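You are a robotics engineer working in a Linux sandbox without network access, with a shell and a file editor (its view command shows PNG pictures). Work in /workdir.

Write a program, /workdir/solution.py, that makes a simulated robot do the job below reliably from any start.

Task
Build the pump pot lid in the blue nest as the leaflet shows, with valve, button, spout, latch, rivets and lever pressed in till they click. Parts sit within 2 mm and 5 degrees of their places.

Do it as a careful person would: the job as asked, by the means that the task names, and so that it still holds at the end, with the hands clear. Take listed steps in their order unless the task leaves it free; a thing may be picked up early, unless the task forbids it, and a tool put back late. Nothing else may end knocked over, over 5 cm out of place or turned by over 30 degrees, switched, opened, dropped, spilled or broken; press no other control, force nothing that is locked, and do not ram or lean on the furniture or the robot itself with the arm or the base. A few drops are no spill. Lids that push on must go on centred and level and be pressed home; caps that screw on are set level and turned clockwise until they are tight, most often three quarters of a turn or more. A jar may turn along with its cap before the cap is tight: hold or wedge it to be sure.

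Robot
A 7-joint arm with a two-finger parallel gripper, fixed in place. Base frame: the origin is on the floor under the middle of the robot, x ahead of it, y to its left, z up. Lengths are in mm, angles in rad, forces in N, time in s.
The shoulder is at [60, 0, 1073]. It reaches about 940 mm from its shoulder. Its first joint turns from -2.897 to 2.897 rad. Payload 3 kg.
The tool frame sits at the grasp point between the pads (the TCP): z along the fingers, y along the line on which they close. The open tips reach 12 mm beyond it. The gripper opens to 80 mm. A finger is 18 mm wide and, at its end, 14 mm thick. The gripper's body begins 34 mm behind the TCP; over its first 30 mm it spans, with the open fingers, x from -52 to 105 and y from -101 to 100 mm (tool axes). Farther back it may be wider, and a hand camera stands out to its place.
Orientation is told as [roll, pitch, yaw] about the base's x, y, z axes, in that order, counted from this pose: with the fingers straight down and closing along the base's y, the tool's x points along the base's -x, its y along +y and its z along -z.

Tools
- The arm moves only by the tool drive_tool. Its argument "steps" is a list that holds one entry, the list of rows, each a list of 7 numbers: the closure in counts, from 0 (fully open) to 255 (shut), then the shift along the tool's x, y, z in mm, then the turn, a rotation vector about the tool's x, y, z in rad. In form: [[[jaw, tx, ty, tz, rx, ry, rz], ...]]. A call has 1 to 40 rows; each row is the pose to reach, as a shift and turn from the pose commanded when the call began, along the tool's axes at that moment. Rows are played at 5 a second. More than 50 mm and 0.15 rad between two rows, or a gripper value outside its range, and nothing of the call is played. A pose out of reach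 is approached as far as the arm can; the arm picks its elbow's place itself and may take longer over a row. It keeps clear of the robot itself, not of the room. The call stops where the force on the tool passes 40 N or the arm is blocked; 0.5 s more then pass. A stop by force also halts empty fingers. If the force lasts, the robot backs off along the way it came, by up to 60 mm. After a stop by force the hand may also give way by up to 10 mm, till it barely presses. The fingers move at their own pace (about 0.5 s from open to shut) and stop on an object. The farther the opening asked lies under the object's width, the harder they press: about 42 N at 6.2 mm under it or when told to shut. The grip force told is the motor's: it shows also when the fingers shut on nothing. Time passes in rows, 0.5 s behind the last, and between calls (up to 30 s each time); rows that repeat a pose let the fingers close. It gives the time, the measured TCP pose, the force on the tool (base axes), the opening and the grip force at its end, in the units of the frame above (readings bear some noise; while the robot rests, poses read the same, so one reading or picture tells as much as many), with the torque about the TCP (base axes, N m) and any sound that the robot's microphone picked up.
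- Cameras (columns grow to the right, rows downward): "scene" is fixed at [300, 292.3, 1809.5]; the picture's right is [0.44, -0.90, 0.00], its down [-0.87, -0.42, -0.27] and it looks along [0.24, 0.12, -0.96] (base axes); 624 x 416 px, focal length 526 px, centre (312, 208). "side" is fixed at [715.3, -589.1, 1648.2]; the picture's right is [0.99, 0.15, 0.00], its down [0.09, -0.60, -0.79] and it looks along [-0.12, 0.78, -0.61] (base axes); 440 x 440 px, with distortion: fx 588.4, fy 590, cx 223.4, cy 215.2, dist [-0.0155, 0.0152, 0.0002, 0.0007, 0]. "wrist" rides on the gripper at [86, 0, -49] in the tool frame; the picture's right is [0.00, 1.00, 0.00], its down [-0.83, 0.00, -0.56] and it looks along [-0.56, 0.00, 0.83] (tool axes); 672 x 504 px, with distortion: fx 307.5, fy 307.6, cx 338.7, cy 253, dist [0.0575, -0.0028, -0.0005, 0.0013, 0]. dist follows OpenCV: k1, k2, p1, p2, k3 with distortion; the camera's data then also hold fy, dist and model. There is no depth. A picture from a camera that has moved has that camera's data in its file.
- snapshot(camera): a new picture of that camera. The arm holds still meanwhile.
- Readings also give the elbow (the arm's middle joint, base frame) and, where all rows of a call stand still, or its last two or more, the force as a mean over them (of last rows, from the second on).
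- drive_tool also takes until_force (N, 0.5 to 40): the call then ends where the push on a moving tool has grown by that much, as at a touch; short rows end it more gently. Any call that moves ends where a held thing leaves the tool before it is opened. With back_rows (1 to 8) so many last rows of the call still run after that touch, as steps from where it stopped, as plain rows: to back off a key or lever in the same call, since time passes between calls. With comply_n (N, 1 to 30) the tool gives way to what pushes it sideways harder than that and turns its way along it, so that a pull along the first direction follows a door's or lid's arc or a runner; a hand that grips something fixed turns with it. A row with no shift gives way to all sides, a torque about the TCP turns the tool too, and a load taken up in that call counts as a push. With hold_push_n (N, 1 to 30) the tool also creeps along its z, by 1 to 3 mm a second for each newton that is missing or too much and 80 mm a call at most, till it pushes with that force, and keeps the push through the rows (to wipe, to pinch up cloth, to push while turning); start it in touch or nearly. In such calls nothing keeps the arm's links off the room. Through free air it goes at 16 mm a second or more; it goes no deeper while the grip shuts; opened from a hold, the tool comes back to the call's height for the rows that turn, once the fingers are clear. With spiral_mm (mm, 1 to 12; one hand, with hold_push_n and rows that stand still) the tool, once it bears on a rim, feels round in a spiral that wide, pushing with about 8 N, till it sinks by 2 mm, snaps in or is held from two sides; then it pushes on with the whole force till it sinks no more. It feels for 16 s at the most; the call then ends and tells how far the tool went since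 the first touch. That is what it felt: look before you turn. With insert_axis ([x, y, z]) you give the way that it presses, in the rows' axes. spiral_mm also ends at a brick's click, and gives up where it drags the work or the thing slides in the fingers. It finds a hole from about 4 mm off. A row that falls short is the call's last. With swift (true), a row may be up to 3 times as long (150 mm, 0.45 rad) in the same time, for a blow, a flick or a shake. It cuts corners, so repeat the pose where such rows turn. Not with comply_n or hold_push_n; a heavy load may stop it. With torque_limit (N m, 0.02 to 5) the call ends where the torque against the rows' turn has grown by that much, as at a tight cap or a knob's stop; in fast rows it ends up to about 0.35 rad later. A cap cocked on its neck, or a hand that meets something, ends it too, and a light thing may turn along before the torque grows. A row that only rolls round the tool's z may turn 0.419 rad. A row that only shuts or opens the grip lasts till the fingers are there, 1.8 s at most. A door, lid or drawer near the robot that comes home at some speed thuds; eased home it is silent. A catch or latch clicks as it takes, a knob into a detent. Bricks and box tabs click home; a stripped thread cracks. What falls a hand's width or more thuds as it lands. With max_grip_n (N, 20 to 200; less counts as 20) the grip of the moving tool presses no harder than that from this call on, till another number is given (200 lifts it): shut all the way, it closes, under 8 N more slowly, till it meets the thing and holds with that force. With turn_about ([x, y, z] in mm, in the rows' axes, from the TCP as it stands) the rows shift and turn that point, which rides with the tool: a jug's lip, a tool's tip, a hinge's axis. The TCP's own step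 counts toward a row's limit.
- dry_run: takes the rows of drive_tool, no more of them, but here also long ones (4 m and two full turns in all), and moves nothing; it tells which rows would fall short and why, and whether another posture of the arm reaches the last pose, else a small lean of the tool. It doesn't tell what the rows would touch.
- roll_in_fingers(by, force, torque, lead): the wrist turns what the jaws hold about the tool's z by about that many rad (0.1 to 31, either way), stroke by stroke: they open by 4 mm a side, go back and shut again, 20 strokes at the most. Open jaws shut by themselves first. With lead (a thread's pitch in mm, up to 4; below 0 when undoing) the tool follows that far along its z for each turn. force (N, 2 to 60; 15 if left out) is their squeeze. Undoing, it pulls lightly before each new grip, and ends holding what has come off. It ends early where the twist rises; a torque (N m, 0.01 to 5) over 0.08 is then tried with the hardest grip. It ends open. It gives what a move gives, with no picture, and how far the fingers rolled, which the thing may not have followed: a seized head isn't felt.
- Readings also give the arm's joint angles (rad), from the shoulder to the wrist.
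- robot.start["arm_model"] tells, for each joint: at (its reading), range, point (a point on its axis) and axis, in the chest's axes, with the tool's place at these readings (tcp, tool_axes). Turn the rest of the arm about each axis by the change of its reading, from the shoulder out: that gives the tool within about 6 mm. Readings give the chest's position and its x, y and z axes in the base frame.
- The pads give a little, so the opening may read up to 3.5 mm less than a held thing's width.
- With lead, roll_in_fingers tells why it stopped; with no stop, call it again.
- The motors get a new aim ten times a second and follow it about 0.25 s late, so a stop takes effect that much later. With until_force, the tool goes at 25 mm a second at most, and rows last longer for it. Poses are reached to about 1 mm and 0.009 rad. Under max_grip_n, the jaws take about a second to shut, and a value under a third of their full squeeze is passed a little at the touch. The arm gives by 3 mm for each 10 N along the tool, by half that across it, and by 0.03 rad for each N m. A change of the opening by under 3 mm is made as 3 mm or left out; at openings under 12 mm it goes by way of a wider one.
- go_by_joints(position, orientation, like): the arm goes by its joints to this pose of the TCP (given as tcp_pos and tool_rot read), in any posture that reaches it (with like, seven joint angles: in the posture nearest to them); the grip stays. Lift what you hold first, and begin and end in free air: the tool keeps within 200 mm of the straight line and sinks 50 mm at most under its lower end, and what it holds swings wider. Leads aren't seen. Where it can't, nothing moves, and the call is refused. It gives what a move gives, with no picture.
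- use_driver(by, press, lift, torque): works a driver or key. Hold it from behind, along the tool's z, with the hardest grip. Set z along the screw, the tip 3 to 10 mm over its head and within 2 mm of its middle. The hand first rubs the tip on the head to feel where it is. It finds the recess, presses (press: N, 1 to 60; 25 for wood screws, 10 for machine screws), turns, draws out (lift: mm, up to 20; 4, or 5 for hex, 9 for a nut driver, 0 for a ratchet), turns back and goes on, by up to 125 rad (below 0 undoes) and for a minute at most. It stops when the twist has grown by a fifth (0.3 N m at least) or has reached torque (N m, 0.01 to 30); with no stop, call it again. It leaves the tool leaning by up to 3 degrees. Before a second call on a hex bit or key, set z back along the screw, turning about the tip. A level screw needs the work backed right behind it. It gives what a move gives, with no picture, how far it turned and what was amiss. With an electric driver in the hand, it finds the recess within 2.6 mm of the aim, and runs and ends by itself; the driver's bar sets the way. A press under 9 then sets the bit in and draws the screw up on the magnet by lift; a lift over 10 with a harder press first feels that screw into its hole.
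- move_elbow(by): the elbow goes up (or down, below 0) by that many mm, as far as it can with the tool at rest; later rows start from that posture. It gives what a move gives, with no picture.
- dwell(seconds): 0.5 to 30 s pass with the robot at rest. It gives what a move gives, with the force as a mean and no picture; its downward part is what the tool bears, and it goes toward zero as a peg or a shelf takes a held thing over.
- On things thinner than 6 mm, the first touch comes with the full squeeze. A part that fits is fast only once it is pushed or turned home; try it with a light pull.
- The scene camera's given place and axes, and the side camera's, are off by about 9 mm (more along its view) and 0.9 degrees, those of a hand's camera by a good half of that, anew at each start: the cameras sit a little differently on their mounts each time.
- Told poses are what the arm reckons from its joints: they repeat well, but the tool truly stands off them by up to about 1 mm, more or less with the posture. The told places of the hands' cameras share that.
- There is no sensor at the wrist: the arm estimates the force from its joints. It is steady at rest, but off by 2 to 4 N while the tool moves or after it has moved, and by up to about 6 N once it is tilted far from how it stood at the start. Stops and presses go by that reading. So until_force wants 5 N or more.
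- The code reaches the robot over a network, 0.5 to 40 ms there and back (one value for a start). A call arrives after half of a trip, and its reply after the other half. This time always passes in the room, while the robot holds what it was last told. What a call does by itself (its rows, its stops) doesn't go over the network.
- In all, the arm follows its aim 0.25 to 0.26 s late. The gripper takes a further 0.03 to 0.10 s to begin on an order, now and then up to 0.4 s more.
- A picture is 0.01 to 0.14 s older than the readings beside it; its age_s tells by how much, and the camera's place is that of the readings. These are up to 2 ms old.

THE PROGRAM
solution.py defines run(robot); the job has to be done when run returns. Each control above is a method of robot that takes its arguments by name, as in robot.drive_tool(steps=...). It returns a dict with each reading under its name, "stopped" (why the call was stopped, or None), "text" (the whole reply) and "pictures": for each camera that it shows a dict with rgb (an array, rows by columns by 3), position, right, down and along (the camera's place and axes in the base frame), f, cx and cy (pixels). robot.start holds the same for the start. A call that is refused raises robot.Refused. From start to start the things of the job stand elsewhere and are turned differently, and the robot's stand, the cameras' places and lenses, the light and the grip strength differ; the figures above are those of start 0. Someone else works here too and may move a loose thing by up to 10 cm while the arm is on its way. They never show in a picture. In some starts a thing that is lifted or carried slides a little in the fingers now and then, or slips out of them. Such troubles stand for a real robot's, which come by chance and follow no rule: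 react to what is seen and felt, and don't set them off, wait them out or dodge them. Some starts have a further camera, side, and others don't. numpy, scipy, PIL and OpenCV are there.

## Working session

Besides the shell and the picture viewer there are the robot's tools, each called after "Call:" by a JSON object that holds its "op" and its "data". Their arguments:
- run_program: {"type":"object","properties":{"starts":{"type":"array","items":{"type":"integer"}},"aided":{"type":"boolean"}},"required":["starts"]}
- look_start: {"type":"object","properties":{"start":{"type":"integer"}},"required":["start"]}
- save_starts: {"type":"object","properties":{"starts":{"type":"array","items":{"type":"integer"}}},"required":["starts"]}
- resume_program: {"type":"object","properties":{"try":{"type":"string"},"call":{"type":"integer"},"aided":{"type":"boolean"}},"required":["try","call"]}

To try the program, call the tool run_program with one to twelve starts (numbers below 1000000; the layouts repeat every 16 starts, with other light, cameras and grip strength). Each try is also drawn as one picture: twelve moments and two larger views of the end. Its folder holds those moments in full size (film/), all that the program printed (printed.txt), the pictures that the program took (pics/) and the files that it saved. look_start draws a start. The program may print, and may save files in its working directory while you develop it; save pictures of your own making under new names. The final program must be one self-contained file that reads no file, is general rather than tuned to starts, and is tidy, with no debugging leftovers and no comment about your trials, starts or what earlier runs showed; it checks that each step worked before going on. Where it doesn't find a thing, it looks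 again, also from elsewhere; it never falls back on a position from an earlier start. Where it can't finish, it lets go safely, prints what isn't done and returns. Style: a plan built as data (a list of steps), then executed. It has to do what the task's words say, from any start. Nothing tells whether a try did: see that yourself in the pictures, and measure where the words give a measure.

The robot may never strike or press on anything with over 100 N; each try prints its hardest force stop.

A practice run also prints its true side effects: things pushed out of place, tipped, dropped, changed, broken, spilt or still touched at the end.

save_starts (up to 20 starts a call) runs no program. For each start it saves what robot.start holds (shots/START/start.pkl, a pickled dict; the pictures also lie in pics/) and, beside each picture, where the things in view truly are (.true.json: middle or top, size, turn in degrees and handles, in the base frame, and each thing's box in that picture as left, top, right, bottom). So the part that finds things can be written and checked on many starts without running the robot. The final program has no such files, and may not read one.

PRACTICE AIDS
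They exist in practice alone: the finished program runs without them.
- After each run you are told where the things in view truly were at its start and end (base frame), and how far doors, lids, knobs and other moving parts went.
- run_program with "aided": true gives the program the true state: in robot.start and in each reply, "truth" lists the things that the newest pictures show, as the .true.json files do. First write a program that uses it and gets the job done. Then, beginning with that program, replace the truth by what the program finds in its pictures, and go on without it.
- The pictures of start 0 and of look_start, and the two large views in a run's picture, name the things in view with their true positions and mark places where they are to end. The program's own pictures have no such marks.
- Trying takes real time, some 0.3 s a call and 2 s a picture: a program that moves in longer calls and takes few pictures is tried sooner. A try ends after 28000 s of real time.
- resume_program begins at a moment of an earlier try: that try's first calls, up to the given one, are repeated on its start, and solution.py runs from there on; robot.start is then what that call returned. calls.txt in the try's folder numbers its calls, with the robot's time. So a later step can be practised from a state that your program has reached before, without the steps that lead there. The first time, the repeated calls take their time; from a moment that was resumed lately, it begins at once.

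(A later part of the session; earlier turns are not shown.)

View /tmp/a.png

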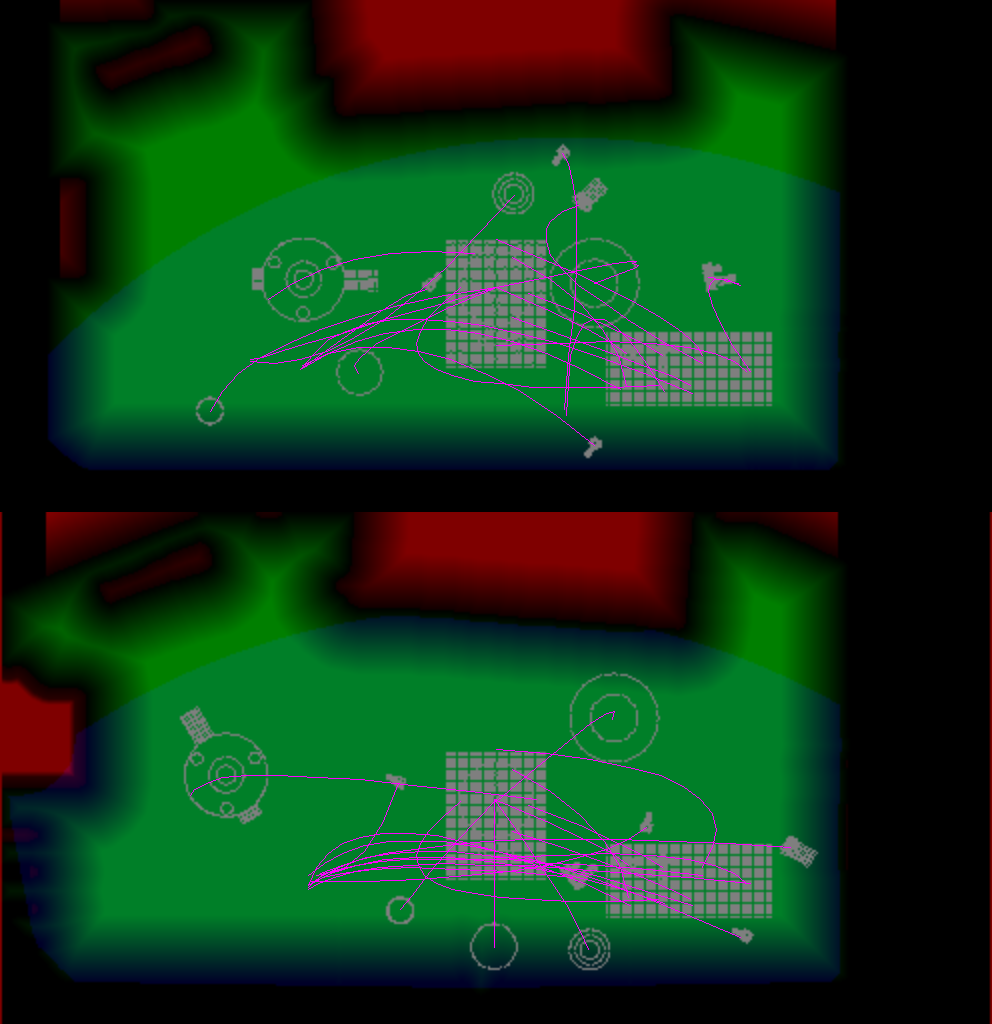

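Call:
{"op": "run_program", "data": {"starts": [50,32,42,41,38,49], "aided": true}}

```text
start 50: the program ran to its end; ended at 1414 s after 1065 calls; force stops 1, the hardest at 40 N; side effects: none; picture: runs/025_start50/film.png
truly, at the start (base frame, mm): black lid housing middle [376.0, 789.0, 779.0], turned 79.0 degrees; large steel spring middle [331.0, 533.0, 766.0], turned -112.0 degrees; white pump bellows middle [302.0, 635.0, 770.0], turned 33.0 degrees; blue lid cover middle [763.0, 396.0, 764.0], turned -29.0 degrees; green air valve middle [599.0, 352.0, 781.0], turned -45.0 degrees; grey pump button middle [684.0, 477.0, 764.0], turned 61.0 degrees; chrome spout middle [541.0, 435.0, 769.0], turned -75.0 degrees; red thumb latch middle [540.0, 528.0, 767.0], turned -166.0 degrees; white push rivet middle [775.0, 246.0, 756.0], turned -180.0 degrees; white push rivet middle [636.0, 381.0, 756.0], turned 6.0 degrees; white push rivet middle [357.0, 457.0, 756.0], turned 62.0 degrees; yellow lock lever middle [630.0, 320.0, 783.0], turned -45.0 degrees
truly, at the end (base frame, mm): black lid housing middle [532.0, 518.0, 791.0], turned -45.0 degrees; large steel spring middle [541.0, 527.0, 796.0], turned -79.0 degrees; white pump bellows middle [541.0, 527.0, 800.0], turned 68.0 degrees; blue lid cover middle [541.0, 527.0, 827.0], turned -45.0 degrees; green air valve middle [541.0, 527.0, 792.0], turned -3.0 degrees; grey pump button middle [541.0, 527.0, 828.0], turned 21.0 degrees; chrome spout middle [489.0, 476.0, 794.0], turned -46.0 degrees; red thumb latch middle [586.0, 572.0, 809.0], turned -45.0 degrees; white push rivet middle [582.0, 538.0, 822.0], turned 104.0 degrees; white push rivet middle [512.0, 557.0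, 822.0], turned 158.0 degrees; white push rivet middle [530.0, 487.0, 822.0], turned 83.0 degrees; yellow lock lever middle [566.0, 492.0, 827.0], turned -45.0 degrees; leaflet middle [779.0, 714.0, 883.0], turned -51.0 degrees
Trying again, as the rivet slipped out.
Trying again, as the rivet slipped out.
Trying again, as the rivet isn't where it was.
Trying again, as the rivet isn't where it was.
Trying again, as the rivet slipped out.
Trying again, as the button sits askew in the fingers.
The lid is built.

start 32: the program ran to its end; ended at 1420 s after 1094 calls; force stops 1, the hardest at 40 N; side effects: none; picture: runs/025_start32/film.png
truly, at the start (base frame, mm): black lid housing middle [328.0, 730.0, 779.0], turned 166.0 degrees; large steel spring middle [359.0, 443.0, 766.0], turned 1.0 degrees; white pump bellows middle [409.0, 328.0, 770.0], turned -140.0 degrees; blue lid cover middle [718.0, 424.0, 764.0], turned -154.0 degrees; green air valve middle [600.0, 281.0, 781.0], turned -45.0 degrees; grey pump button middle [491.0, 241.0, 764.0], turned -140.0 degrees; chrome spout middle [552.0, 319.0, 761.0], turned -25.0 degrees; red thumb latch middle [763.0, 143.0, 757.0], turned -166.0 degrees; white push rivet middle [469.0, 562.0, 756.0], turned 108.0 degrees; white push rivet middle [640.0, 120.0, 756.0], turned 111.0 degrees; white push rivet middle [655.0, 303.0, 756.0], turned 32.0 degrees; yellow lock lever middle [630.0, 249.0, 783.0], turned -45.0 degrees
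truly, at the end (base frame, mm): black lid housing middle [531.0, 447.0, 791.0], turned -44.0 degrees; large steel spring middle [541.0, 457.0, 796.0], turned 21.0 degrees; white pump bellows middle [541.0, 457.0, 800.0], turned -107.0 degrees; blue lid cover middle [541.0, 457.0, 827.0], turned -43.0 degrees; green air valve middle [541.0, 457.0, 792.0], turned -71.0 degrees; grey pump button middle [541.0, 457.0, 828.0], turned -147.0 degrees; chrome spout middle [490.0, 404.0, 794.0], turned -44.0 degrees; red thumb latch middle [584.0, 502.0, 809.0], turned -44.0 degrees; white push rivet middle [531.0, 416.0, 822.0], turned 147.0 degrees; white push rivet middle [581.0, 469.0, 822.0], turned -102.0 degrees; white push rivet middle [510.0, 486.0, 822.0], turned -133.0 degrees; yellow lock lever middle [566.0, 423.0, 827.0], turned -44.0 degrees; leaflet middle [789.0, 661.0, 883.0], turned -49.0 degrees
Trying again, as the latch slipped out.
Trying again, as the bellows slipped out.
Trying again, as the fingers didn't get the spout.
Trying again, as the spout doesn't go in.
The lid is built.

start 42: the program ran to its end; ended at 1246 s after 1015 calls; force stops 0; side effects: none; picture: runs/025_start42/film.png
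truly, at the start (base frame, mm): black lid housing middle [352.0, 730.0, 779.0], turned 44.0 degrees; large steel spring middle [144.0, 706.0, 766.0], turned -78.0 degrees; white pump bellows middle [311.0, 608.0, 770.0], turned -117.0 degrees; blue lid cover middle [597.0, 480.0, 764.0], turned -58.0 degrees; green air valve middle [564.0, 388.0, 781.0], turned -45.0 degrees; grey pump button middle [604.0, 630.0, 764.0], turned 144.0 degrees; chrome spout middle [714.0, 377.0, 761.0], turned -54.0 degrees; red thumb latch middle [672.0, 562.0, 757.0], turned -91.0 degrees; white push rivet middle [455.0, 624.0, 756.0], turned -1.0 degrees; white push rivet middle [449.0, 336.0, 756.0], turned -171.0 degrees; white push rivet middle [679.0, 622.0, 756.0], turned -174.0 degrees; yellow lock lever middle [594.0, 356.0, 783.0], turned -45.0 degrees
truly, at the end (base frame, mm): black lid housing middle [497.0, 553.0, 791.0], turned -45.0 degrees; large steel spring middle [507.0, 562.0, 796.0], turned -97.0 degrees; white pump bellows middle [506.0, 562.0, 800.0], turned -121.0 degrees; blue lid cover middle [506.0, 562.0, 827.0], turned -45.0 degrees; green air valve middle [506.0, 562.0, 792.0], turned -41.0 degrees; grey pump button middle [506.0, 562.0, 828.0], turned 100.0 degrees; chrome spout middle [454.0, 510.0, 794.0], turned -44.0 degrees; red thumb latch middle [551.0, 607.0, 809.0], turned -45.0 degrees; white push rivet middle [547.0, 573.0, 822.0], turned -153.0 degrees; white push rivet middle [476.0, 592.0, 822.0], turned -103.0 degrees; white push rivet middle [495.0, 522.0, 822.0], turned -111.0 degrees; yellow lock lever middle [530.0, 527.0, 827.0], turned -46.0 degrees; leaflet middle [731.0, 784.0, 883.0], turned -42.0 degrees
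Trying again, as the button slipped out.
Trying again, as the rivet slipped out.
The lid is built.

start 41: the program ran to its end; ended at 1260 s after 987 calls; force stops 0; side effects: none; picture: runs/025_start41/film.png
truly, at the start (base frame, mm): black lid housing middle [225.0, 744.0, 779.0], turned -161.0 degrees; large steel spring middle [73.0, 667.0, 766.0], turned -62.0 degrees; white pump bellows middle [404.0, 688.0, 770.0], turned -102.0 degrees; blue lid cover middle [671.0, 353.0, 764.0], turned 80.0 degrees; green air valve middle [458.0, 352.0, 781.0], turned -45.0 degrees; grey pump button middle [591.0, 454.0, 764.0], turned -90.0 degrees; chrome spout middle [291.0, 399.0, 761.0], turned -113.0 degrees; red thumb latch middle [331.0, 532.0, 765.0], turned -110.0 degrees; white push rivet middle [503.0, 474.0, 756.0], turned -49.0 degrees; white push rivet middle [194.0, 503.0, 756.0], turned 76.0 degrees; white push rivet middle [417.0, 219.0, 756.0], turned 85.0 degrees; yellow lock lever middle [488.0, 320.0, 783.0], turned -45.0 degrees
truly, at the end (base frame, mm): black lid housing middle [390.0, 517.0, 791.0], turned -44.0 degrees; large steel spring middle [400.0, 527.0, 796.0], turned -127.0 degrees; white pump bellows middle [399.0, 528.0, 800.0], turned -48.0 degrees; blue lid cover middle [399.0, 527.0, 827.0], turned -44.0 degrees; green air valve middle [399.0, 527.0, 792.0], turned -24.0 degrees; grey pump button middle [399.0, 528.0, 828.0], turned -93.0 degrees; chrome spout middle [348.0, 475.0, 794.0], turned -43.0 degrees; red thumb latch middle [443.0, 572.0, 809.0], turned -44.0 degrees; white push rivet middle [389.0, 486.0, 822.0], turned -74.0 degrees; white push rivet middle [369.0, 556.0, 822.0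], turned 166.0 degrees; white push rivet middle [440.0, 538.0, 822.0], turned 76.0 degrees; yellow lock lever middle [425.0, 493.0, 827.0], turned -44.0 degrees; leaflet middle [610.0, 746.0, 883.0], turned -46.0 degrees
Trying again, as the spout slipped out.
Trying again, as the rivet slipped out.
The lid is built.

start 38: the program ran to its end; ended at 1230 s after 1051 calls; force stops 1, the hardest at 41 N; side effects: none; picture: runs/025_start38/film.png
truly, at the start (base frame, mm): black lid housing middle [283.0, 601.0, 779.0], turned -146.0 degrees; large steel spring middle [184.0, 549.0, 766.0], turned 58.0 degrees; white pump bellows middle [274.0, 433.0, 770.0], turned -119.0 degrees; blue lid cover middle [635.0, 377.0, 764.0], turned -45.0 degrees; green air valve middle [494.0, 317.0, 781.0], turned -45.0 degrees; grey pump button middle [144.0, 672.0, 764.0], turned 82.0 degrees; chrome spout middle [391.0, 312.0, 761.0], turned -50.0 degrees; red thumb latch middle [496.0, 399.0, 757.0], turned 74.0 degrees; white push rivet middle [452.0, 622.0, 756.0], turned 75.0 degrees; white push rivet middle [568.0, 499.0, 756.0], turned -171.0 degrees; white push rivet middle [629.0, 167.0, 756.0], turned -134.0 degrees; yellow lock lever middle [524.0, 285.0, 783.0], turned -45.0 degrees
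truly, at the end (base frame, mm): black lid housing middle [426.0, 482.0, 791.0], turned -45.0 degrees; large steel spring middle [436.0, 491.0, 796.0], turned 55.0 degrees; white pump bellows middle [436.0, 492.0, 800.0], turned -101.0 degrees; blue lid cover middle [436.0, 492.0, 827.0], turned -46.0 degrees; green air valve middle [436.0, 492.0, 792.0], turned -23.0 degrees; grey pump button middle [436.0, 492.0, 828.0], turned 95.0 degrees; chrome spout middle [384.0, 440.0, 794.0], turned -45.0 degrees; red thumb latch middle [480.0, 536.0, 809.0], turned -45.0 degrees; white push rivet middle [476.0, 503.0, 822.0], turned -130.0 degrees; white push rivet middle [425.0, 451.0, 822.0], turned -156.0 degrees; white push rivet middle [406.0, 522.0, 822.0], turned -6.0 degrees; yellow lock lever middle [461.0, 457.0, 827.0], turned -42.0 degrees; leaflet middle [677.0, 702.0, 883.0], turned -45.0 degrees
Trying again, as the rivet slipped out.
Trying again, as the rivet slipped out.
Trying again, as the bellows isn't where it was.
Trying again, as the button slipped out.
Trying again, as the rivet slipped out.
The lid is built.

start 49: the program ran to its end; ended at 1058 s after 886 calls; force stops 0; side effects: none; picture: runs/025_start49/film.png
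truly, at the start (base frame, mm): black lid housing middle [279.0, 816.0, 779.0], turned -59.0 degrees; large steel spring middle [191.0, 631.0, 766.0], turned 67.0 degrees; white pump bellows middle [247.0, 589.0, 770.0], turned -42.0 degrees; blue lid cover middle [674.0, 504.0, 764.0], turned 137.0 degrees; green air valve middle [494.0, 458.0, 781.0], turned -45.0 degrees; grey pump button middle [507.0, 582.0, 764.0], turned -148.0 degrees; chrome spout middle [486.0, 303.0, 761.0], turned -91.0 degrees; red thumb latch middle [512.0, 330.0, 757.0], turned 50.0 degrees; white push rivet middle [611.0, 289.0, 756.0], turned -45.0 degrees; white push rivet middle [503.0, 501.0, 756.0], turned -103.0 degrees; white push rivet middle [532.0, 654.0, 756.0], turned -89.0 degrees; yellow lock lever middle [524.0, 426.0, 783.0], turned -45.0 degrees
truly, at the end (base frame, mm): black lid housing middle [425.0, 623.0, 791.0], turned -45.0 degrees; large steel spring middle [435.0, 632.0, 796.0], turned 60.0 degrees; white pump bellows middle [435.0, 632.0, 800.0], turned -46.0 degrees; blue lid cover middle [435.0, 633.0, 827.0], turned -45.0 degrees; green air valve middle [435.0, 632.0, 792.0], turned -45.0 degrees; grey pump button middle [435.0, 632.0, 828.0], turned -173.0 degrees; chrome spout middle [382.0, 581.0, 794.0], turned -45.0 degrees; red thumb latch middle [479.0, 676.0, 809.0], turned -45.0 degrees; white push rivet middle [405.0, 662.0, 822.0], turned 49.0 degrees; white push rivet middle [475.0, 643.0, 822.0], turned 145.0 degrees; white push rivet middle [423.0, 592.0, 822.0], turned -117.0 degrees; yellow lock lever middle [459.0, 597.0, 827.0], turned -44.0 degrees; leaflet middle [675.0, 854.0, 883.0], turned -53.0 degrees
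The lid is built.
```

```bash
cd /workdir/runs; for r in 025_start50 025_start32 025_start38 024_start39; do echo == $r; grep -v route $r/say.txt | grep -B6 -A4 "TROUBLE.*\(where\|askew\|get\|go in\)" | cut -c1-150 ; done
```

```text
== 025_start50
 grip 11.60 13 [0.2 -.09 0.4]
TROUBLE the rivet slipped out
inspect rivet 47 [(0.0, 2), (0.54, 121), (0.46, 65)] err [-127.8 178.1 -13.9]
inspect rivet 49 [(0.22, 1), (0.51, 6), (0.51, 6)] err [-127.9 172.1 -13.6]
 move rivet 0.95 w 24.20 lean -5 -5 short 0.00 ASIDE
 hover 51 0.31 [0.2 -.09 .03]
TROUBLE the rivet isn't where it was
inspect rivet 52 [(0.4, 2), (0.38, 2), (0.46, 22), (0.45, 275)] err [-114.6 155.5 -8.2]
confirm rivet 0.60
inspect rivet 56 [(0.39, 2), (0.44, 10), (0.59, 9), (0.47, 15)] err [-112.1 155.0 -8.5]
confirm rivet 0.49
confirm rivet 0.49
 move rivet 3.13 w 13 lean -35 35 short 2.87 ASIDE
 hover 58 0.17 [-0.2 -.06 -.09]
TROUBLE the rivet isn't where it was
inspect rivet 59 [(0.25, 1), (0.34, 8), (0.43, 8)] err [-120.2 156.7 -8.2]
confirm rivet 0.65
inspect rivet 63 [(0.88, 1)] err [-0.8 -0.6 0.3]
confirm rivet 0.57
--
 SEATED bellows 111 0.86 base 0.81 [0.9 -0.3 0.3] tilt 0.73 yaw 0.00 err [0.6 -0.6 -0.2]
inspect button 113 [(0.81, 0)] err [-0.4 -0.4 .10]
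 move button 0.09 w 50 lean -5 -5 short 0.00 HOUSING
 hover 115 0.63 [.01 .02 0.2]
 grip 49.00 50 [-0.4 -0.7 .14]
 load 116 0.24 [-0.3 0.3 -5.7] [.01 .02 -.00] err [-0.2 -1.1 7.4]
TROUBLE the button sits askew in the fingers
inspect button 117 [(0.81, 1)] err [-0.6 -0.9 0.3]
 move button 0.10 w 50 lean -5 -5 short 0.00 HOUSING
 hover 119 0.65 [-.12 .12 .09]
 grip 48.60 50 [.15 -0.5 -0.2]
== 025_start32
   pushing 7.96 [0.2 0.2 -0.2] [-5.7 -2.3 14.8] []
 pushed 0.72 [-2.8 -0.4 1.4]
inspect spout 107 [(0.66, 1), (0.39, 17), (0.54, 352), (0.51, 360)] err [0.9 -0.2 10.3]
 move spout 0.55 w 22 lean -4 0 short 0.00 HOUSING
 hover 109 0.41 [0.2 -.05 -.01]
 grip 0.00 22 [-.11 0.8 0.9]
TROUBLE the fingers didn't get the spout
 touch button 0.46 [-1.5 -1.7 3.5] []
   pushing 8.04 [0.3 0.3 -.10] [-4.5 -4.4 18.6] []
 pushed 0.46 [-0.7 -0.3 .10]
inspect spout 110 [(0.66, 1), (0.35, 18), (0.56, 351), (0.47, 347)] err [.10 0.7 10.4]
--
 load 121 0.46 [0.9 -1.0 .14] [.06 .01 -.00] err [-1.3 -0.7 1.7]
 base 0.26 [.09 -.07 .00 -.00 .00 .00]
 load 122 0.49 [-0.2 .14 .00] [-.01 .01 -.00] err [-0.9 -0.8 1.7]
 base 0.25 [0.8 -.07 .06 -.00 .00 .00]
 near [0.5 -0.8] [0.6 -1.1]
 down [-.00 0.4 12.4] [-1.7 0.4 0.9] ['stopped in row 9: touch']
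TROUBLE the spout doesn't go in
 touch button 0.46 [-1.2 -3.5 3.4] []
   pushing 7.52 [0.7 0.6 0.2] [-2.6 -3.2 15.8] []
 pushed 0.66 [-1.9 -2.3 -.10]
inspect spout 123 [(0.53, 0), (0.22, 21), (0.52, 370), (0.5, 350)] err [-2.7 -1.4 9.1]
== 025_start38
 near [-.12 -0.8] [0.5 -0.6]
 down [-0.2 -0.3 0.3] [-2.5 -1.2 2.4] []
 SEATED spring 80 0.59 base 0.83 [-0.5 0.2 -0.6] tilt 1.39 yaw 0.01 err [-0.5 0.8 -0.7]
inspect bellows 82 [(0.83, 1)] err [0.6 1.7 -1.1]
 move bellows 0.52 w 56 lean 0 0 short 0.00 HOUSING
 hover 84 0.01 [.01 -.01 .00]
TROUBLE the bellows isn't where it was
inspect bellows 85 [(0.0, 1), (0.79, 67)] err [0.8 1.8 -1.4]
inspect bellows 87 [(0.83, 0)] err [0.8 1.7 -1.3]
 move bellows 0.53 w 56 lean 0 0 short 0.00 HOUSING
 hover 89 0.86 [0.3 .02 0.2]
== 024_start39
mount [5.0 2.2 7.8] top 750.05 jig1.00 rac0.80 cov0.76 hou0.66 bel0.74 but0.65 lat0.76 lev0.74 val0.71 spr0.81 spo0.72 riv0.84 riv0.70 riv0.75
inspect spout 9 [(0.73, 1)] err [-1.0 .10 .10]
 move spout 1.24 w 12 lean 5 5 short 0.00 ASIDE
 hover 11 0.03 [.00 -.08 -.01]
TROUBLE the spout isn't where it was
inspect spout 12 [(0.0, 2), (0.71, 43)] err [-0.5 -0.4 -.00]
inspect spout 14 [(0.72, 0)] err [-0.4 -0.6 0.2]
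 move spout 0.75 w 33 lean 5 5 short 0.00 ASIDE
 hover 16 0.69 [-.03 .13 -.00]
```

```bash
cd /workdir; ls; ls dev; wc -l dev/p*.py solution.py; ls runs | tail -20
```

```text
dev
pics
runs
shots
solution.py
start0
bak
base.py
build.sh
c1.py
c2.py
cal0.pkl
cal1.pkl
cal10.pkl
cal11.pkl
cal12.pkl
cal13.pkl
cal14.pkl
cal15.pkl
cal2.pkl
cal3.pkl
cal4.pkl
cal5.pkl
cal6.pkl
cal7.pkl
cal8.pkl
cal9.pkl
cam.py
d1.py
d2.py
d3.py
d4.py
d5.py
d6.py
data.py
devlib.py
e.py
e1.py
ed.py
f1.py
found0.pkl
found1.pkl
found10.pkl
found11.pkl
found12.pkl
found13.pkl
found14.pkl
found15.pkl
found2.pkl
found3.pkl
found4.pkl
found5.pkl
found6.pkl
found7.pkl
found8.pkl
found9.pkl
g1.py
g2.py
gt0.pkl
gt1.pkl
gt10.pkl
gt11.pkl
gt12.pkl
gt13.pkl
gt14.pkl
gt15.pkl
gt2.pkl
gt3.pkl
gt4.pkl
gt5.pkl
gt6.pkl
gt7.pkl
gt8.pkl
gt9.pkl
k1.py
k2.py
k3.py
k4.py
l1.py
m1.py
m2.py
m3.py
m4.py
m5.py
m6.py
m7.py
meas.py
mont.py
n1.py
n2.py
n3.py
p10_geom.py
p20_shape.py
p30_view.py
p40_parts.py
p50_arm.py
p60_bench.py
p7.pkl
p70_plan.py
p80_scout.py
p85_worker.py
p90_main.py
r1.py
s1.py
s2.py
say.txt
show.py
st.py
t1.py
t2.py
t3.py
t4.py
tail_collect.py
tail_j.py
true13.pkl
w1.py
w2.py
w3.py
w4.py
w5.py
w6.py
   108 dev/p10_geom.py
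   172 dev/p20_shape.py
   315 dev/p30_view.py
   178 dev/p40_parts.py
   248 dev/p50_arm.py
   318 dev/p60_bench.py
   259 dev/p70_plan.py
   312 dev/p80_scout.py
   351 dev/p85_worker.py
    54 dev/p90_main.py
  2315 solution.py
  4630 total
022_start44
022_start45
023_start43
023_start46
023_start48
023_start50
023_start51
023_start58
024_start32
024_start35
024_start39
024_start47
024_start48
024_start50
025_start32
025_start38
025_start41
025_start42
025_start49
025_start50
```

```bash
cd /workdir/dev; cat p85_worker.py p90_main.py
```

```text
# ---------------------------------------------------------------------------
# Handling a part
# ---------------------------------------------------------------------------

HOVER = 50.0
TOUCH = 8.0
SOFT_GRIP, FIRM_GRIP = 20, 200
SLIDES = (-3.0, -1.5, 1.5, 3.0, 4.5, 6.0, 8.0)
TIPS = [turn(axis * angle) for axis, angle in ((X, 0.05), (X, -0.05), (Y, 0.06), (Y, -0.06))]
PECKS = (0 * X, 0 * X, X, -X, Y, -Y, 2 * X, -2 * X)


class Handler(Scout):
    """Takes a part, carries it and sets it down. held is the load's pose in the tool's frame."""

    def take(self, thing, move):
        arm, part = self.arm, thing.part
        self.travel(move.source @ move.tool, HOVER, move.hold.opening)
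        view, others = self.snap(), self.bench.solids(thing)
        if len(view.visible(part.shape, move.source, view.in_the_way(others, thing.middle, part.radius))) > 20:
            seen = fit([view], part, move.source, (0.3, 0.3, 0.2, 0.003, 0.003, 0.01), others, (3, 2))
            score = edge_match([view], part, seen, others)
            say(" hover", view.number, score, difference(seen, move.source)[:3])  #dbg
            keep(view, "hover", [(part, seen)])  #dbg
            if score < 0.35:
                self.bench.mirages.append(Thing(part, move.source))
                raise Trouble(f"the {part.name} isn't where it was")
            move.source = seen
        grip = move.source @ move.tool
        if not (arm.move(raised(grip, 8), until_force=TOUCH + 2) and arm.move(grip, step=2.5, until_force=TOUCH)):
            if arm.at[2, 3] > grip[2, 3] + 1.5:
                self.bench.mishaps.append(grip)
                raise Trouble(f"the fingers met something at the {part.name}")
        arm.set_jaws(0, max_grip_n=SOFT_GRIP if part in (SPRING, BELLOWS) else FIRM_GRIP)
        say(" grip", arm.opening, move.hold.width, difference(arm.at, grip)[:3])  #dbg
        if not max(0.8, move.hold.width - 4.5) < arm.opening < move.hold.width + 1.5:
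            arm.set_jaws(move.hold.opening)
            self.bench.mishaps.append(grip)
            raise Trouble(f"the fingers didn't get the {part.name}")
        self.bench.parts.remove(thing)
        self.load, self.width, arm.emptied = thing, arm.opening, False
        self.held = shift(apply(inverse(arm.at), grip[:3, 3]) * (1, 0, 1)) @ inverse(move.tool)
        arm.rise(15, until_force=20)

    def let_go(self, where, opening):
        """Opens the fingers and lifts them clear; the load is then expected at this pose."""
        self.load.pose = where
        self.bench.parts.append(self.load)
        self.load = None
        self.arm.set_jaws(opening)
        self.arm.rise(35, until_force=20)

    def see_load(self, view, move):
        """Measures how the load sits in the fingers, where it may have tipped, or slid downward at any time.

        A slide along the line of sight doesn't show, nor does the tipping of a peg that is seen end on.
        """
        part, guess = self.load.part, view.tool @ self.held
        if not self.holding():
            raise Trouble(f"the {part.name} slipped out")
        sight = unit(apply(guess, part.middle) - view.eye)
        ways = [-Z] + [way for way in [-guess[:3, :3] @ move.source[2, :3]] if way[2] > -0.9]
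        ways = [way for way in ways + [unit(sum(ways))] * (len(ways) - 1) if abs(way @ sight) < 0.8]
        end_on = abs(guess[:3, 2] @ sight) > 0.9
        spread = (0.4, 0.3, 0.4, 0.03, 0.02, 0.01) if not end_on else (0.4, 0.3, 0.4, 0.008, 0.008, 0.01)
        tipped = [view.tool @ tip @ self.held for tip in TIPS if not end_on]
        slid = [shift(way * length) @ guess for way in ways for length in SLIDES]
        seen, score = best_fit([view], part, [guess, *tipped, *slid], spread, pivot=view.tool)
        if score < 0.6:
            guesses = [seen, *(shift(way * length) @ where for way in ways for length in SLIDES for where in tipped)]
            seen, score = best_fit([view], part, guesses, spread, pivot=view.tool)
        say(" load", view.number, score, difference(seen, guess)[:3], rotvec(inverse(view.tool) @ seen @ inverse(self.held)), "err", self.err(part, seen))  #dbg
        if score > 0.35:
            self.held = inverse(view.tool) @ seen
        elif move.berth.base is not None:
            keep(view, "aim", [(part, seen)])  #dbg
            raise Trouble(f"the {part.name} sits askew in the fingers")

    def aim(self, move):
        """The load's goal, measured from here."""
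        view, base, part = self.snap(), move.berth.base, self.load.part
        self.see_load(view, move)
        load = view.tool @ self.held
        if base is None:
            keep(view, "aim", [(part, load)])  #dbg
            return move.target
        others = [*self.bench.solids(base), (part.shape, load)]
        seen = fit([view], base.part, base.pose, (0.4, 0.4, 0.2, 0.002, 0.002, 0.004), others, (3, 2, 2))
        say(" base", edge_match([view], base.part, seen, others), difference(seen, base.pose))  #dbg
        keep(view, "aim", [(part, load), (base.part, seen)])  #dbg
        return seen @ inverse(base.pose) @ move.target

    def lower(self, move):
        """Lowers the load into its berth and gives its pose there."""
        arm, berth, target = self.arm, move.berth, move.target

        def tool_at(height):
            return raised(target, height) @ inverse(self.held)

        def is_in():
            height = (arm.at @ self.held)[2, 3] - target[2, 3]
            return berth.base is None or height < max(move.short + 2.5, min(berth.entry - 3, 6))

        for peck in PECKS[:None if berth.tips else 2]:
            for _ in range(3):
                self.travel(tool_at(move.short), berth.entry + 16 - move.short)
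                target = self.aim(move)
                if norm(difference(tool_at(berth.entry + 16), arm.aim) * (1, 1, 0, 60, 60, 60)) < 3:
                    break
            target = shift(arm.at[:3, :3] @ peck * (1, 1, 0)) @ target
            if arm.move(tool_at(berth.entry + 8), until_force=TOUCH):
                tip = -Z * self.load.part.peg
                onward = shift((apply(target, tip) - apply(arm.at @ self.held, tip)) * (1, 1, 0))
                if arm.move(onward @ tool_at(berth.entry + 3), step=2.5, until_force=TOUCH):
                    say(" near", onward[:2, 3], (apply(arm.at @ self.held, tip) - apply(target, tip))[:2])  #dbg
                    arm.move(onward @ tool_at(move.short - 1.5 * (move.short == 0)), step=2.5, until_force=TOUCH)
            say(" down", difference(arm.at, tool_at(0))[:3], arm.force, LOG[-1][-1])  #dbg
            if not self.holding():
                raise Trouble(f"the {self.load.part.name} slipped out")
            if not is_in() and not berth.tips:
                arm.feel_in(4)
                say(" FEEL", difference(arm.at, tool_at(0))[:3], arm.force, [l[-40:] for l in LOG[-1][-1]])  #dbg
            if is_in():
                return target
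            arm.move(tool_at(berth.entry + 16), until_force=20)
        self.bench.mishaps.append(tool_at(move.short))
        raise Trouble(f"the {self.load.part.name} doesn't go in")

    def put_back(self, move):
        """Sets the load down where it came from; if it has fallen, it is expected under the hand."""
        where, part, rack = move.source, self.load.part, self.bench.rack
        if self.holding():
            with contextlib.suppress(Trouble):
                if self.bench.in_rack(self.load):
                    self.lower(dataclasses.replace(move, berth=Berth(where, rack, part.peg - part.proud), target=where, short=0))
                else:
                    self.travel(where @ inverse(self.held), part.peg + 15)
            self.arm.move(raised(where, 0.5) @ inverse(self.held), step=3.0, until_force=TOUCH)
        if not self.holding():
            below = apply(self.arm.at @ self.held, part.middle)
            where = level(*below[:2], self.bench.height(below)) @ part.rests[0]
        self.let_go(where, move.hold.opening)

    def carry(self, thing, move, forces=()):
        """Takes the thing to the move's berth and presses it in with these forces; True if it got there."""
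        say(" move", thing.part.name, move.cost, "w", move.hold.width, "lean", *[round(math.degrees(math.acos(min(1, -(w @ move.tool)[2, 2]))) * np.sign((w @ move.tool)[2, 0])) for w in (move.source, move.target)], "short", move.short, move.berth.base.part.name.upper() if move.berth.base else "ASIDE")  #dbg
        try:
            self.take(thing, move)
            target = self.lower(move)
        except Trouble as trouble:
            print(f"Trying again, as {trouble}.")
            say("TROUBLE", trouble)  #dbg
            if self.load is not None:
                self.put_back(move)
            return False
        if forces and move.short < 1.5 and self.arm.at[2, 2] < -0.95:
            self.arm.press(forces)
            say(" pressed", (self.arm.at @ self.held)[2, 3] - target[2, 3])  #dbg
        self.let_go(target, move.hold.opening)
        return True

    def push(self, thing, forces):
        """Presses on the thing's top with the fingertips: shut, or on the cover open to the width of its collar."""
        arm, opening = self.arm, 52 if thing.part is COVER else 0
        top = apply(thing.pose, thing.part.crown) + Z * TIP
        terrain = Terrain(self.bench, [other for other in self.bench.things if other is not thing])
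        tools = [tool_pose(top, yaw) for yaw in bearing(top - arm.model.shoulder) + np.arange(-1.5, 3.0, 0.1)]
        tool = max(tools, key=lambda tool: min(terrain.clearance(terrain.easy, tool, finger_points(opening))[0], 4)
                   + min(terrain.clearance(terrain.wide, tool, HAND_BODY)[0], 10) - 0.1 * abs(arm.model.split(tool)[1] - arm.yaw))
        self.travel(tool, 22, opening)
        if arm.move(raised(tool, 12), until_force=TOUCH):
            arm.move(raised(tool, -1.5), step=2.5, until_force=TOUCH)
        say(" touch", thing.part.name, arm.at[2, 3] - top[2], arm.force, LOG[-1][-1])  #dbg
        arm.press(forces)
        say(" pushed", arm.at[2, 3] - top[2], arm.force)  #dbg
        arm.move(raised(tool, 30))


# ---------------------------------------------------------------------------
# Building
# ---------------------------------------------------------------------------

FIRM, LIGHT = (12, 19, 25, 30, 33, 36), (12, 16)
TRIES = 12


class Builder(Handler):
    def __init__(self, robot):
        super().__init__(robot)
        self.clicked = []

    def spare_clicks(self):
        """How many more parts were heard to click in, and not to pop out, than have been built in."""
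        return self.arm.clicks - self.arm.pops - len(self.clicked)

    def sockets(self, thing):
        """The free holes of the rack in which this thing could stand, unless it stands in one."""
        bench, part = self.bench, thing.part
        berths = [Berth(bench.rack.pose @ socket, bench.rack, part.peg - part.proud, 7.0)
                  for socket in part.sockets if bench.rack and not bench.in_rack(thing)]
        return [berth for berth in berths
                if all(other is thing or other.distance(berth.pose[None, :3, 3])[0] > 8 for other in bench.parts)]

    def next_move(self, thing, seats):
        """What to move next, and how: the thing toward a seat or the rack, or first a neighbour that hinders the hand."""
        bench = self.bench
        near = sorted((other for other in bench.parts if other is not thing and thing.gap_to(other) < HAND_ROOM
                       and not bench.in_rack(other)), key=thing.gap_to)
        for limit, (count, mover) in itertools.product((HARD, 3 * HARD), enumerate([thing, *near])):
            move = Planner(bench, self.arm, thing, without=near[:count]).best_move(seats, self.sockets(thing), limit)
            if move and mover is not thing:
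                self.locate(mover)
                move = Planner(bench, self.arm, mover).move_aside(limit=limit, shunned=[thing])
            if move:
                return mover, move
        raise Trouble(f"there is no way to take the {thing.part.name}")

    def is_ready(self, thing, steps):
        """Whether the thing is out of the way and will be easy to build in when its turn comes."""
        bench, seats, to_come = self.bench, {JIG: self.bench.jig.pose}, []
        if thing.part.sockets and bench.rack:
            return bench.in_rack(thing)
        if thing.gap_to(bench.jig) < 8:
            return False
        for step in steps:
            seats[step.part] = seats[step.base] @ step.seat
            if step.part is thing.part:
                break
            to_come.append(Thing(step.part, seats[step.part]))
        return bench.from_nest(thing) > NEST_ROOM or bool(Planner(bench, self.arm, thing, to_come).move_between(
            thing.pose, [Berth(seats[thing.part], slack=10)], EASY))

    def stage(self, thing, steps):
        """Brings the thing to the rack or to a bare place, as far as there is a way."""
        for _ in range(TRIES):
            self.locate(thing)
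            if self.is_ready(thing, steps):
                return
            self.carry(*self.next_move(thing, []))

    def prepare(self, steps):
        """Stands the pegs in the rack and clears the nest, while there is still room for the hand to lean."""
        bench = self.bench
        for part, count in collections.Counter(step.part for step in steps).items():
            for _ in range(count - sum(thing.part is part for thing in bench.parts)):
                with contextlib.suppress(Trouble):
                    bench.parts.append(self.search(part, bench.jig.middle))
        for _ in range(2):
            for thing in sorted(bench.parts, key=lambda thing: (-thing.part.radius, bench.from_nest(thing))):
                with contextlib.suppress(Trouble):
                    if not self.is_ready(thing, steps):
                        self.stage(thing, steps)
        self.dump("prepared")  #dbg

    def settle_lid(self):
        """Presses the lid back down in the nest; a push on the spout's bracket can tip it."""
        for thing in self.clicked:
            if thing.part is BUTTON:
                self.push(thing, LIGHT)

    def misfit(self, thing, seat):
        """Looks at the thing in its seat. Gives how far it is beside and above it, and how well it matches there."""
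        bench, part, base = self.bench, thing.part, seat.base
        views = [self.look(thing.middle, 140 + part.radius, lean) for lean in (0.0, 0.6)]
        others = bench.solids(base)
        under = fit(views, base.part, base.pose, (0.4, 0.4, 0.2, 0.002, 0.002, 0.004), others, (3, 2, 2))
        goal = under @ inverse(base.pose) @ seat.pose
        guesses = [raised(goal, height) for height in (0, 2.5, 5, 8)]
        seen, score = best_fit(views, part, guesses, (1, 1, 1, 0.02, 0.02, 0.03), bench.solids(thing))
        off = difference(seen, goal)
        say(" SEATED", part.name, views[0].number, score, "base", edge_match(views, base.part, under, others), off[:3], "tilt", math.degrees(tilt(seen)), "yaw", off[5] * 57.3, "err", self.err(part, seen))  #dbg
        for view in views: keep(view, "seated", [(part, seen), (base.part, under)])  #dbg
        thing.pose = seen @ inverse(goal) @ seat.pose
        return norm(off[:2]) + part.radius * tilt(seen) / 3, off[2], score

    def finish(self, thing, seat, step):
        """Pushes the thing home if it needs that; True if it then sits as it should."""
        if step.clicks:
            if self.spare_clicks() < 1 and step.part is not SPOUT:
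                self.push(thing, FIRM)
            if self.spare_clicks() < 1:
                return False
            with contextlib.suppress(Trouble):
                if self.misfit(thing, seat)[2] < 0.3:
                    self.measure(thing)
            return norm(difference(thing.pose, seat.pose)[:3]) < 9
        beside, above, score = self.misfit(thing, seat)
        if thing.part is COVER and (above > 1.8 or beside > 2.2):
            self.push(thing, LIGHT)
            beside, above, score = self.misfit(thing, seat)
        return score > 0.4 and beside < 2.6 and above < 2.2

    def advance(self, thing, seat, step):
        """Makes the next move toward the thing's seat, or clears that of a stray part; True once it sits there."""
        for other in [other for other in self.bench.parts if other is not thing]:
            if other.gap_to(Thing(thing.part, seat.pose)) < 1.5:
                self.locate(other)
                self.carry(*self.next_move(other, []))
                return False
        self.locate(thing)
        mover, move = self.next_move(thing, [seat])
        if move.berth is not seat:
            self.carry(mover, move)
            return False
        if self.carry(thing, move, FIRM if step.clicks else ()) and self.finish(thing, seat, step):
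            return True
        if step.part in (LATCH, SPOUT):
            self.settle_lid()
        return False

    def build(self, step):
        bench = self.bench
        base = next(thing for thing in bench.fixtures if thing.part is step.base)
        seat = Berth(base.pose @ step.seat, base, step.entry, step.slack, step.tips)
        if all(thing.part is not step.part for thing in bench.parts):
            bench.parts.append(self.search(step.part, bench.jig.middle))
        thing = min((thing for thing in bench.parts if thing.part is step.part), key=bench.from_nest)
        setbacks = 0
        for _ in range(TRIES):
            try:
                if self.advance(thing, seat, step):
                    break
            except Trouble as trouble:
                say("SETBACK", trouble)  #dbg
                setbacks += 1
                if setbacks > 2:
                    raise
                self.check(other for other in bench.parts if other is not thing and thing.gap_to(other) < HAND_ROOM)
        else:
            raise Trouble(f"the {step.part.name} won't go in")
        thing.pose = level(*thing.pose[:2, 3], seat.pose[2, 3], bearing((seat if step.part.round else thing).pose[:3, 0]))
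        bench.parts.remove(thing)
        bench.fixtures.append(thing)
        self.clicked += [thing] * step.clicks

    def secure(self):
        """Presses the clicked parts in again, the latest first, if one of them was heard to come loose."""
        for thing in self.clicked[::-1] * 2:
            if self.spare_clicks() < 0 and thing.part not in (SPOUT, VALVE):
                self.push(thing, FIRM)
        if self.spare_clicks() < 0:
            raise Trouble("a part has come loose again")

    def withdraw(self):
        """Sets down what the fingers hold and takes the hand well clear."""
        if self.load is not None:
            self.arm.move(raised(self.arm.aim, self.bench.top - self.arm.at[2, 3]), step=5.0, until_force=TOUCH)
            self.let_go(self.arm.at @ self.held, self.arm.opening + 2 * JAW_GAP)
        self.arm.rise(max(0.0, BENCH_HEIGHT + 260 - self.arm.at[2, 3]), until_force=20)


# ---------------------------------------------------------------------------
# The plan
# ---------------------------------------------------------------------------

@dataclasses.dataclass
class Step:
    """A part, what it goes on and where; how far it goes in, and how far short of that it may be let go.

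    tips tells that the seat juts out of the nest, so that pressing beside its hole would tip the lid.
    """
    part: Part
    base: Part
    seat: np.ndarray
    entry: float
    slack: float = 0.0
    clicks: bool = False
    tips: bool = False


PLAN = [
    Step(HOUSING, JIG, shift(0, 0, 12), entry=19),
    Step(VALVE, HOUSING, shift(0, 0, 28.5), entry=10, clicks=True),
    Step(SPRING, HOUSING, shift(0, 0, 18), entry=23, slack=2),
    Step(BELLOWS, HOUSING, shift(0, 0, 18), entry=33, slack=2),
    Step(BUTTON, HOUSING, shift(0, 0, 58.6), entry=7, clicks=True),
    Step(LATCH, HOUSING, shift(0, 58.3, 53.6), entry=21, slack=10, clicks=True, tips=True),
    Step(SPOUT, HOUSING, shift(0, -81, 38), entry=24.8, clicks=True, tips=True),
    Step(COVER, HOUSING, shift(0, 0, 50.8), entry=24),
    *(Step(RIVET, COVER, shift(*place, 11.6), entry=12.5, slack=5, clicks=True) for place in RIVET_PLACES),
    Step(LEVER, COVER, shift(42, 0, 11.8), entry=7.2, clicks=True),
]


def run(robot):
    builder, to_do = Builder(robot), list(PLAN)
    try:
        builder.locate_jig()
        builder.calibrate()
        builder.survey([step.part for step in PLAN])
        builder.prepare(PLAN)
        while to_do:
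            builder.build(to_do[0])
            builder.secure()
            del to_do[0]
        print("The lid is built.")
    except (Trouble, robot.Refused) as trouble:
        print(f"Stopped, as {trouble}. Not done: {', '.join(step.part.name for step in to_do)}.")
    finally:  #dbg
        builder.dump("end")  #dbg
        open("log.txt", "w").write("\n".join(" ".join(map(str, row)) for row in LOG))  #dbg
    with contextlib.suppress(robot.Refused):
        builder.withdraw()
```

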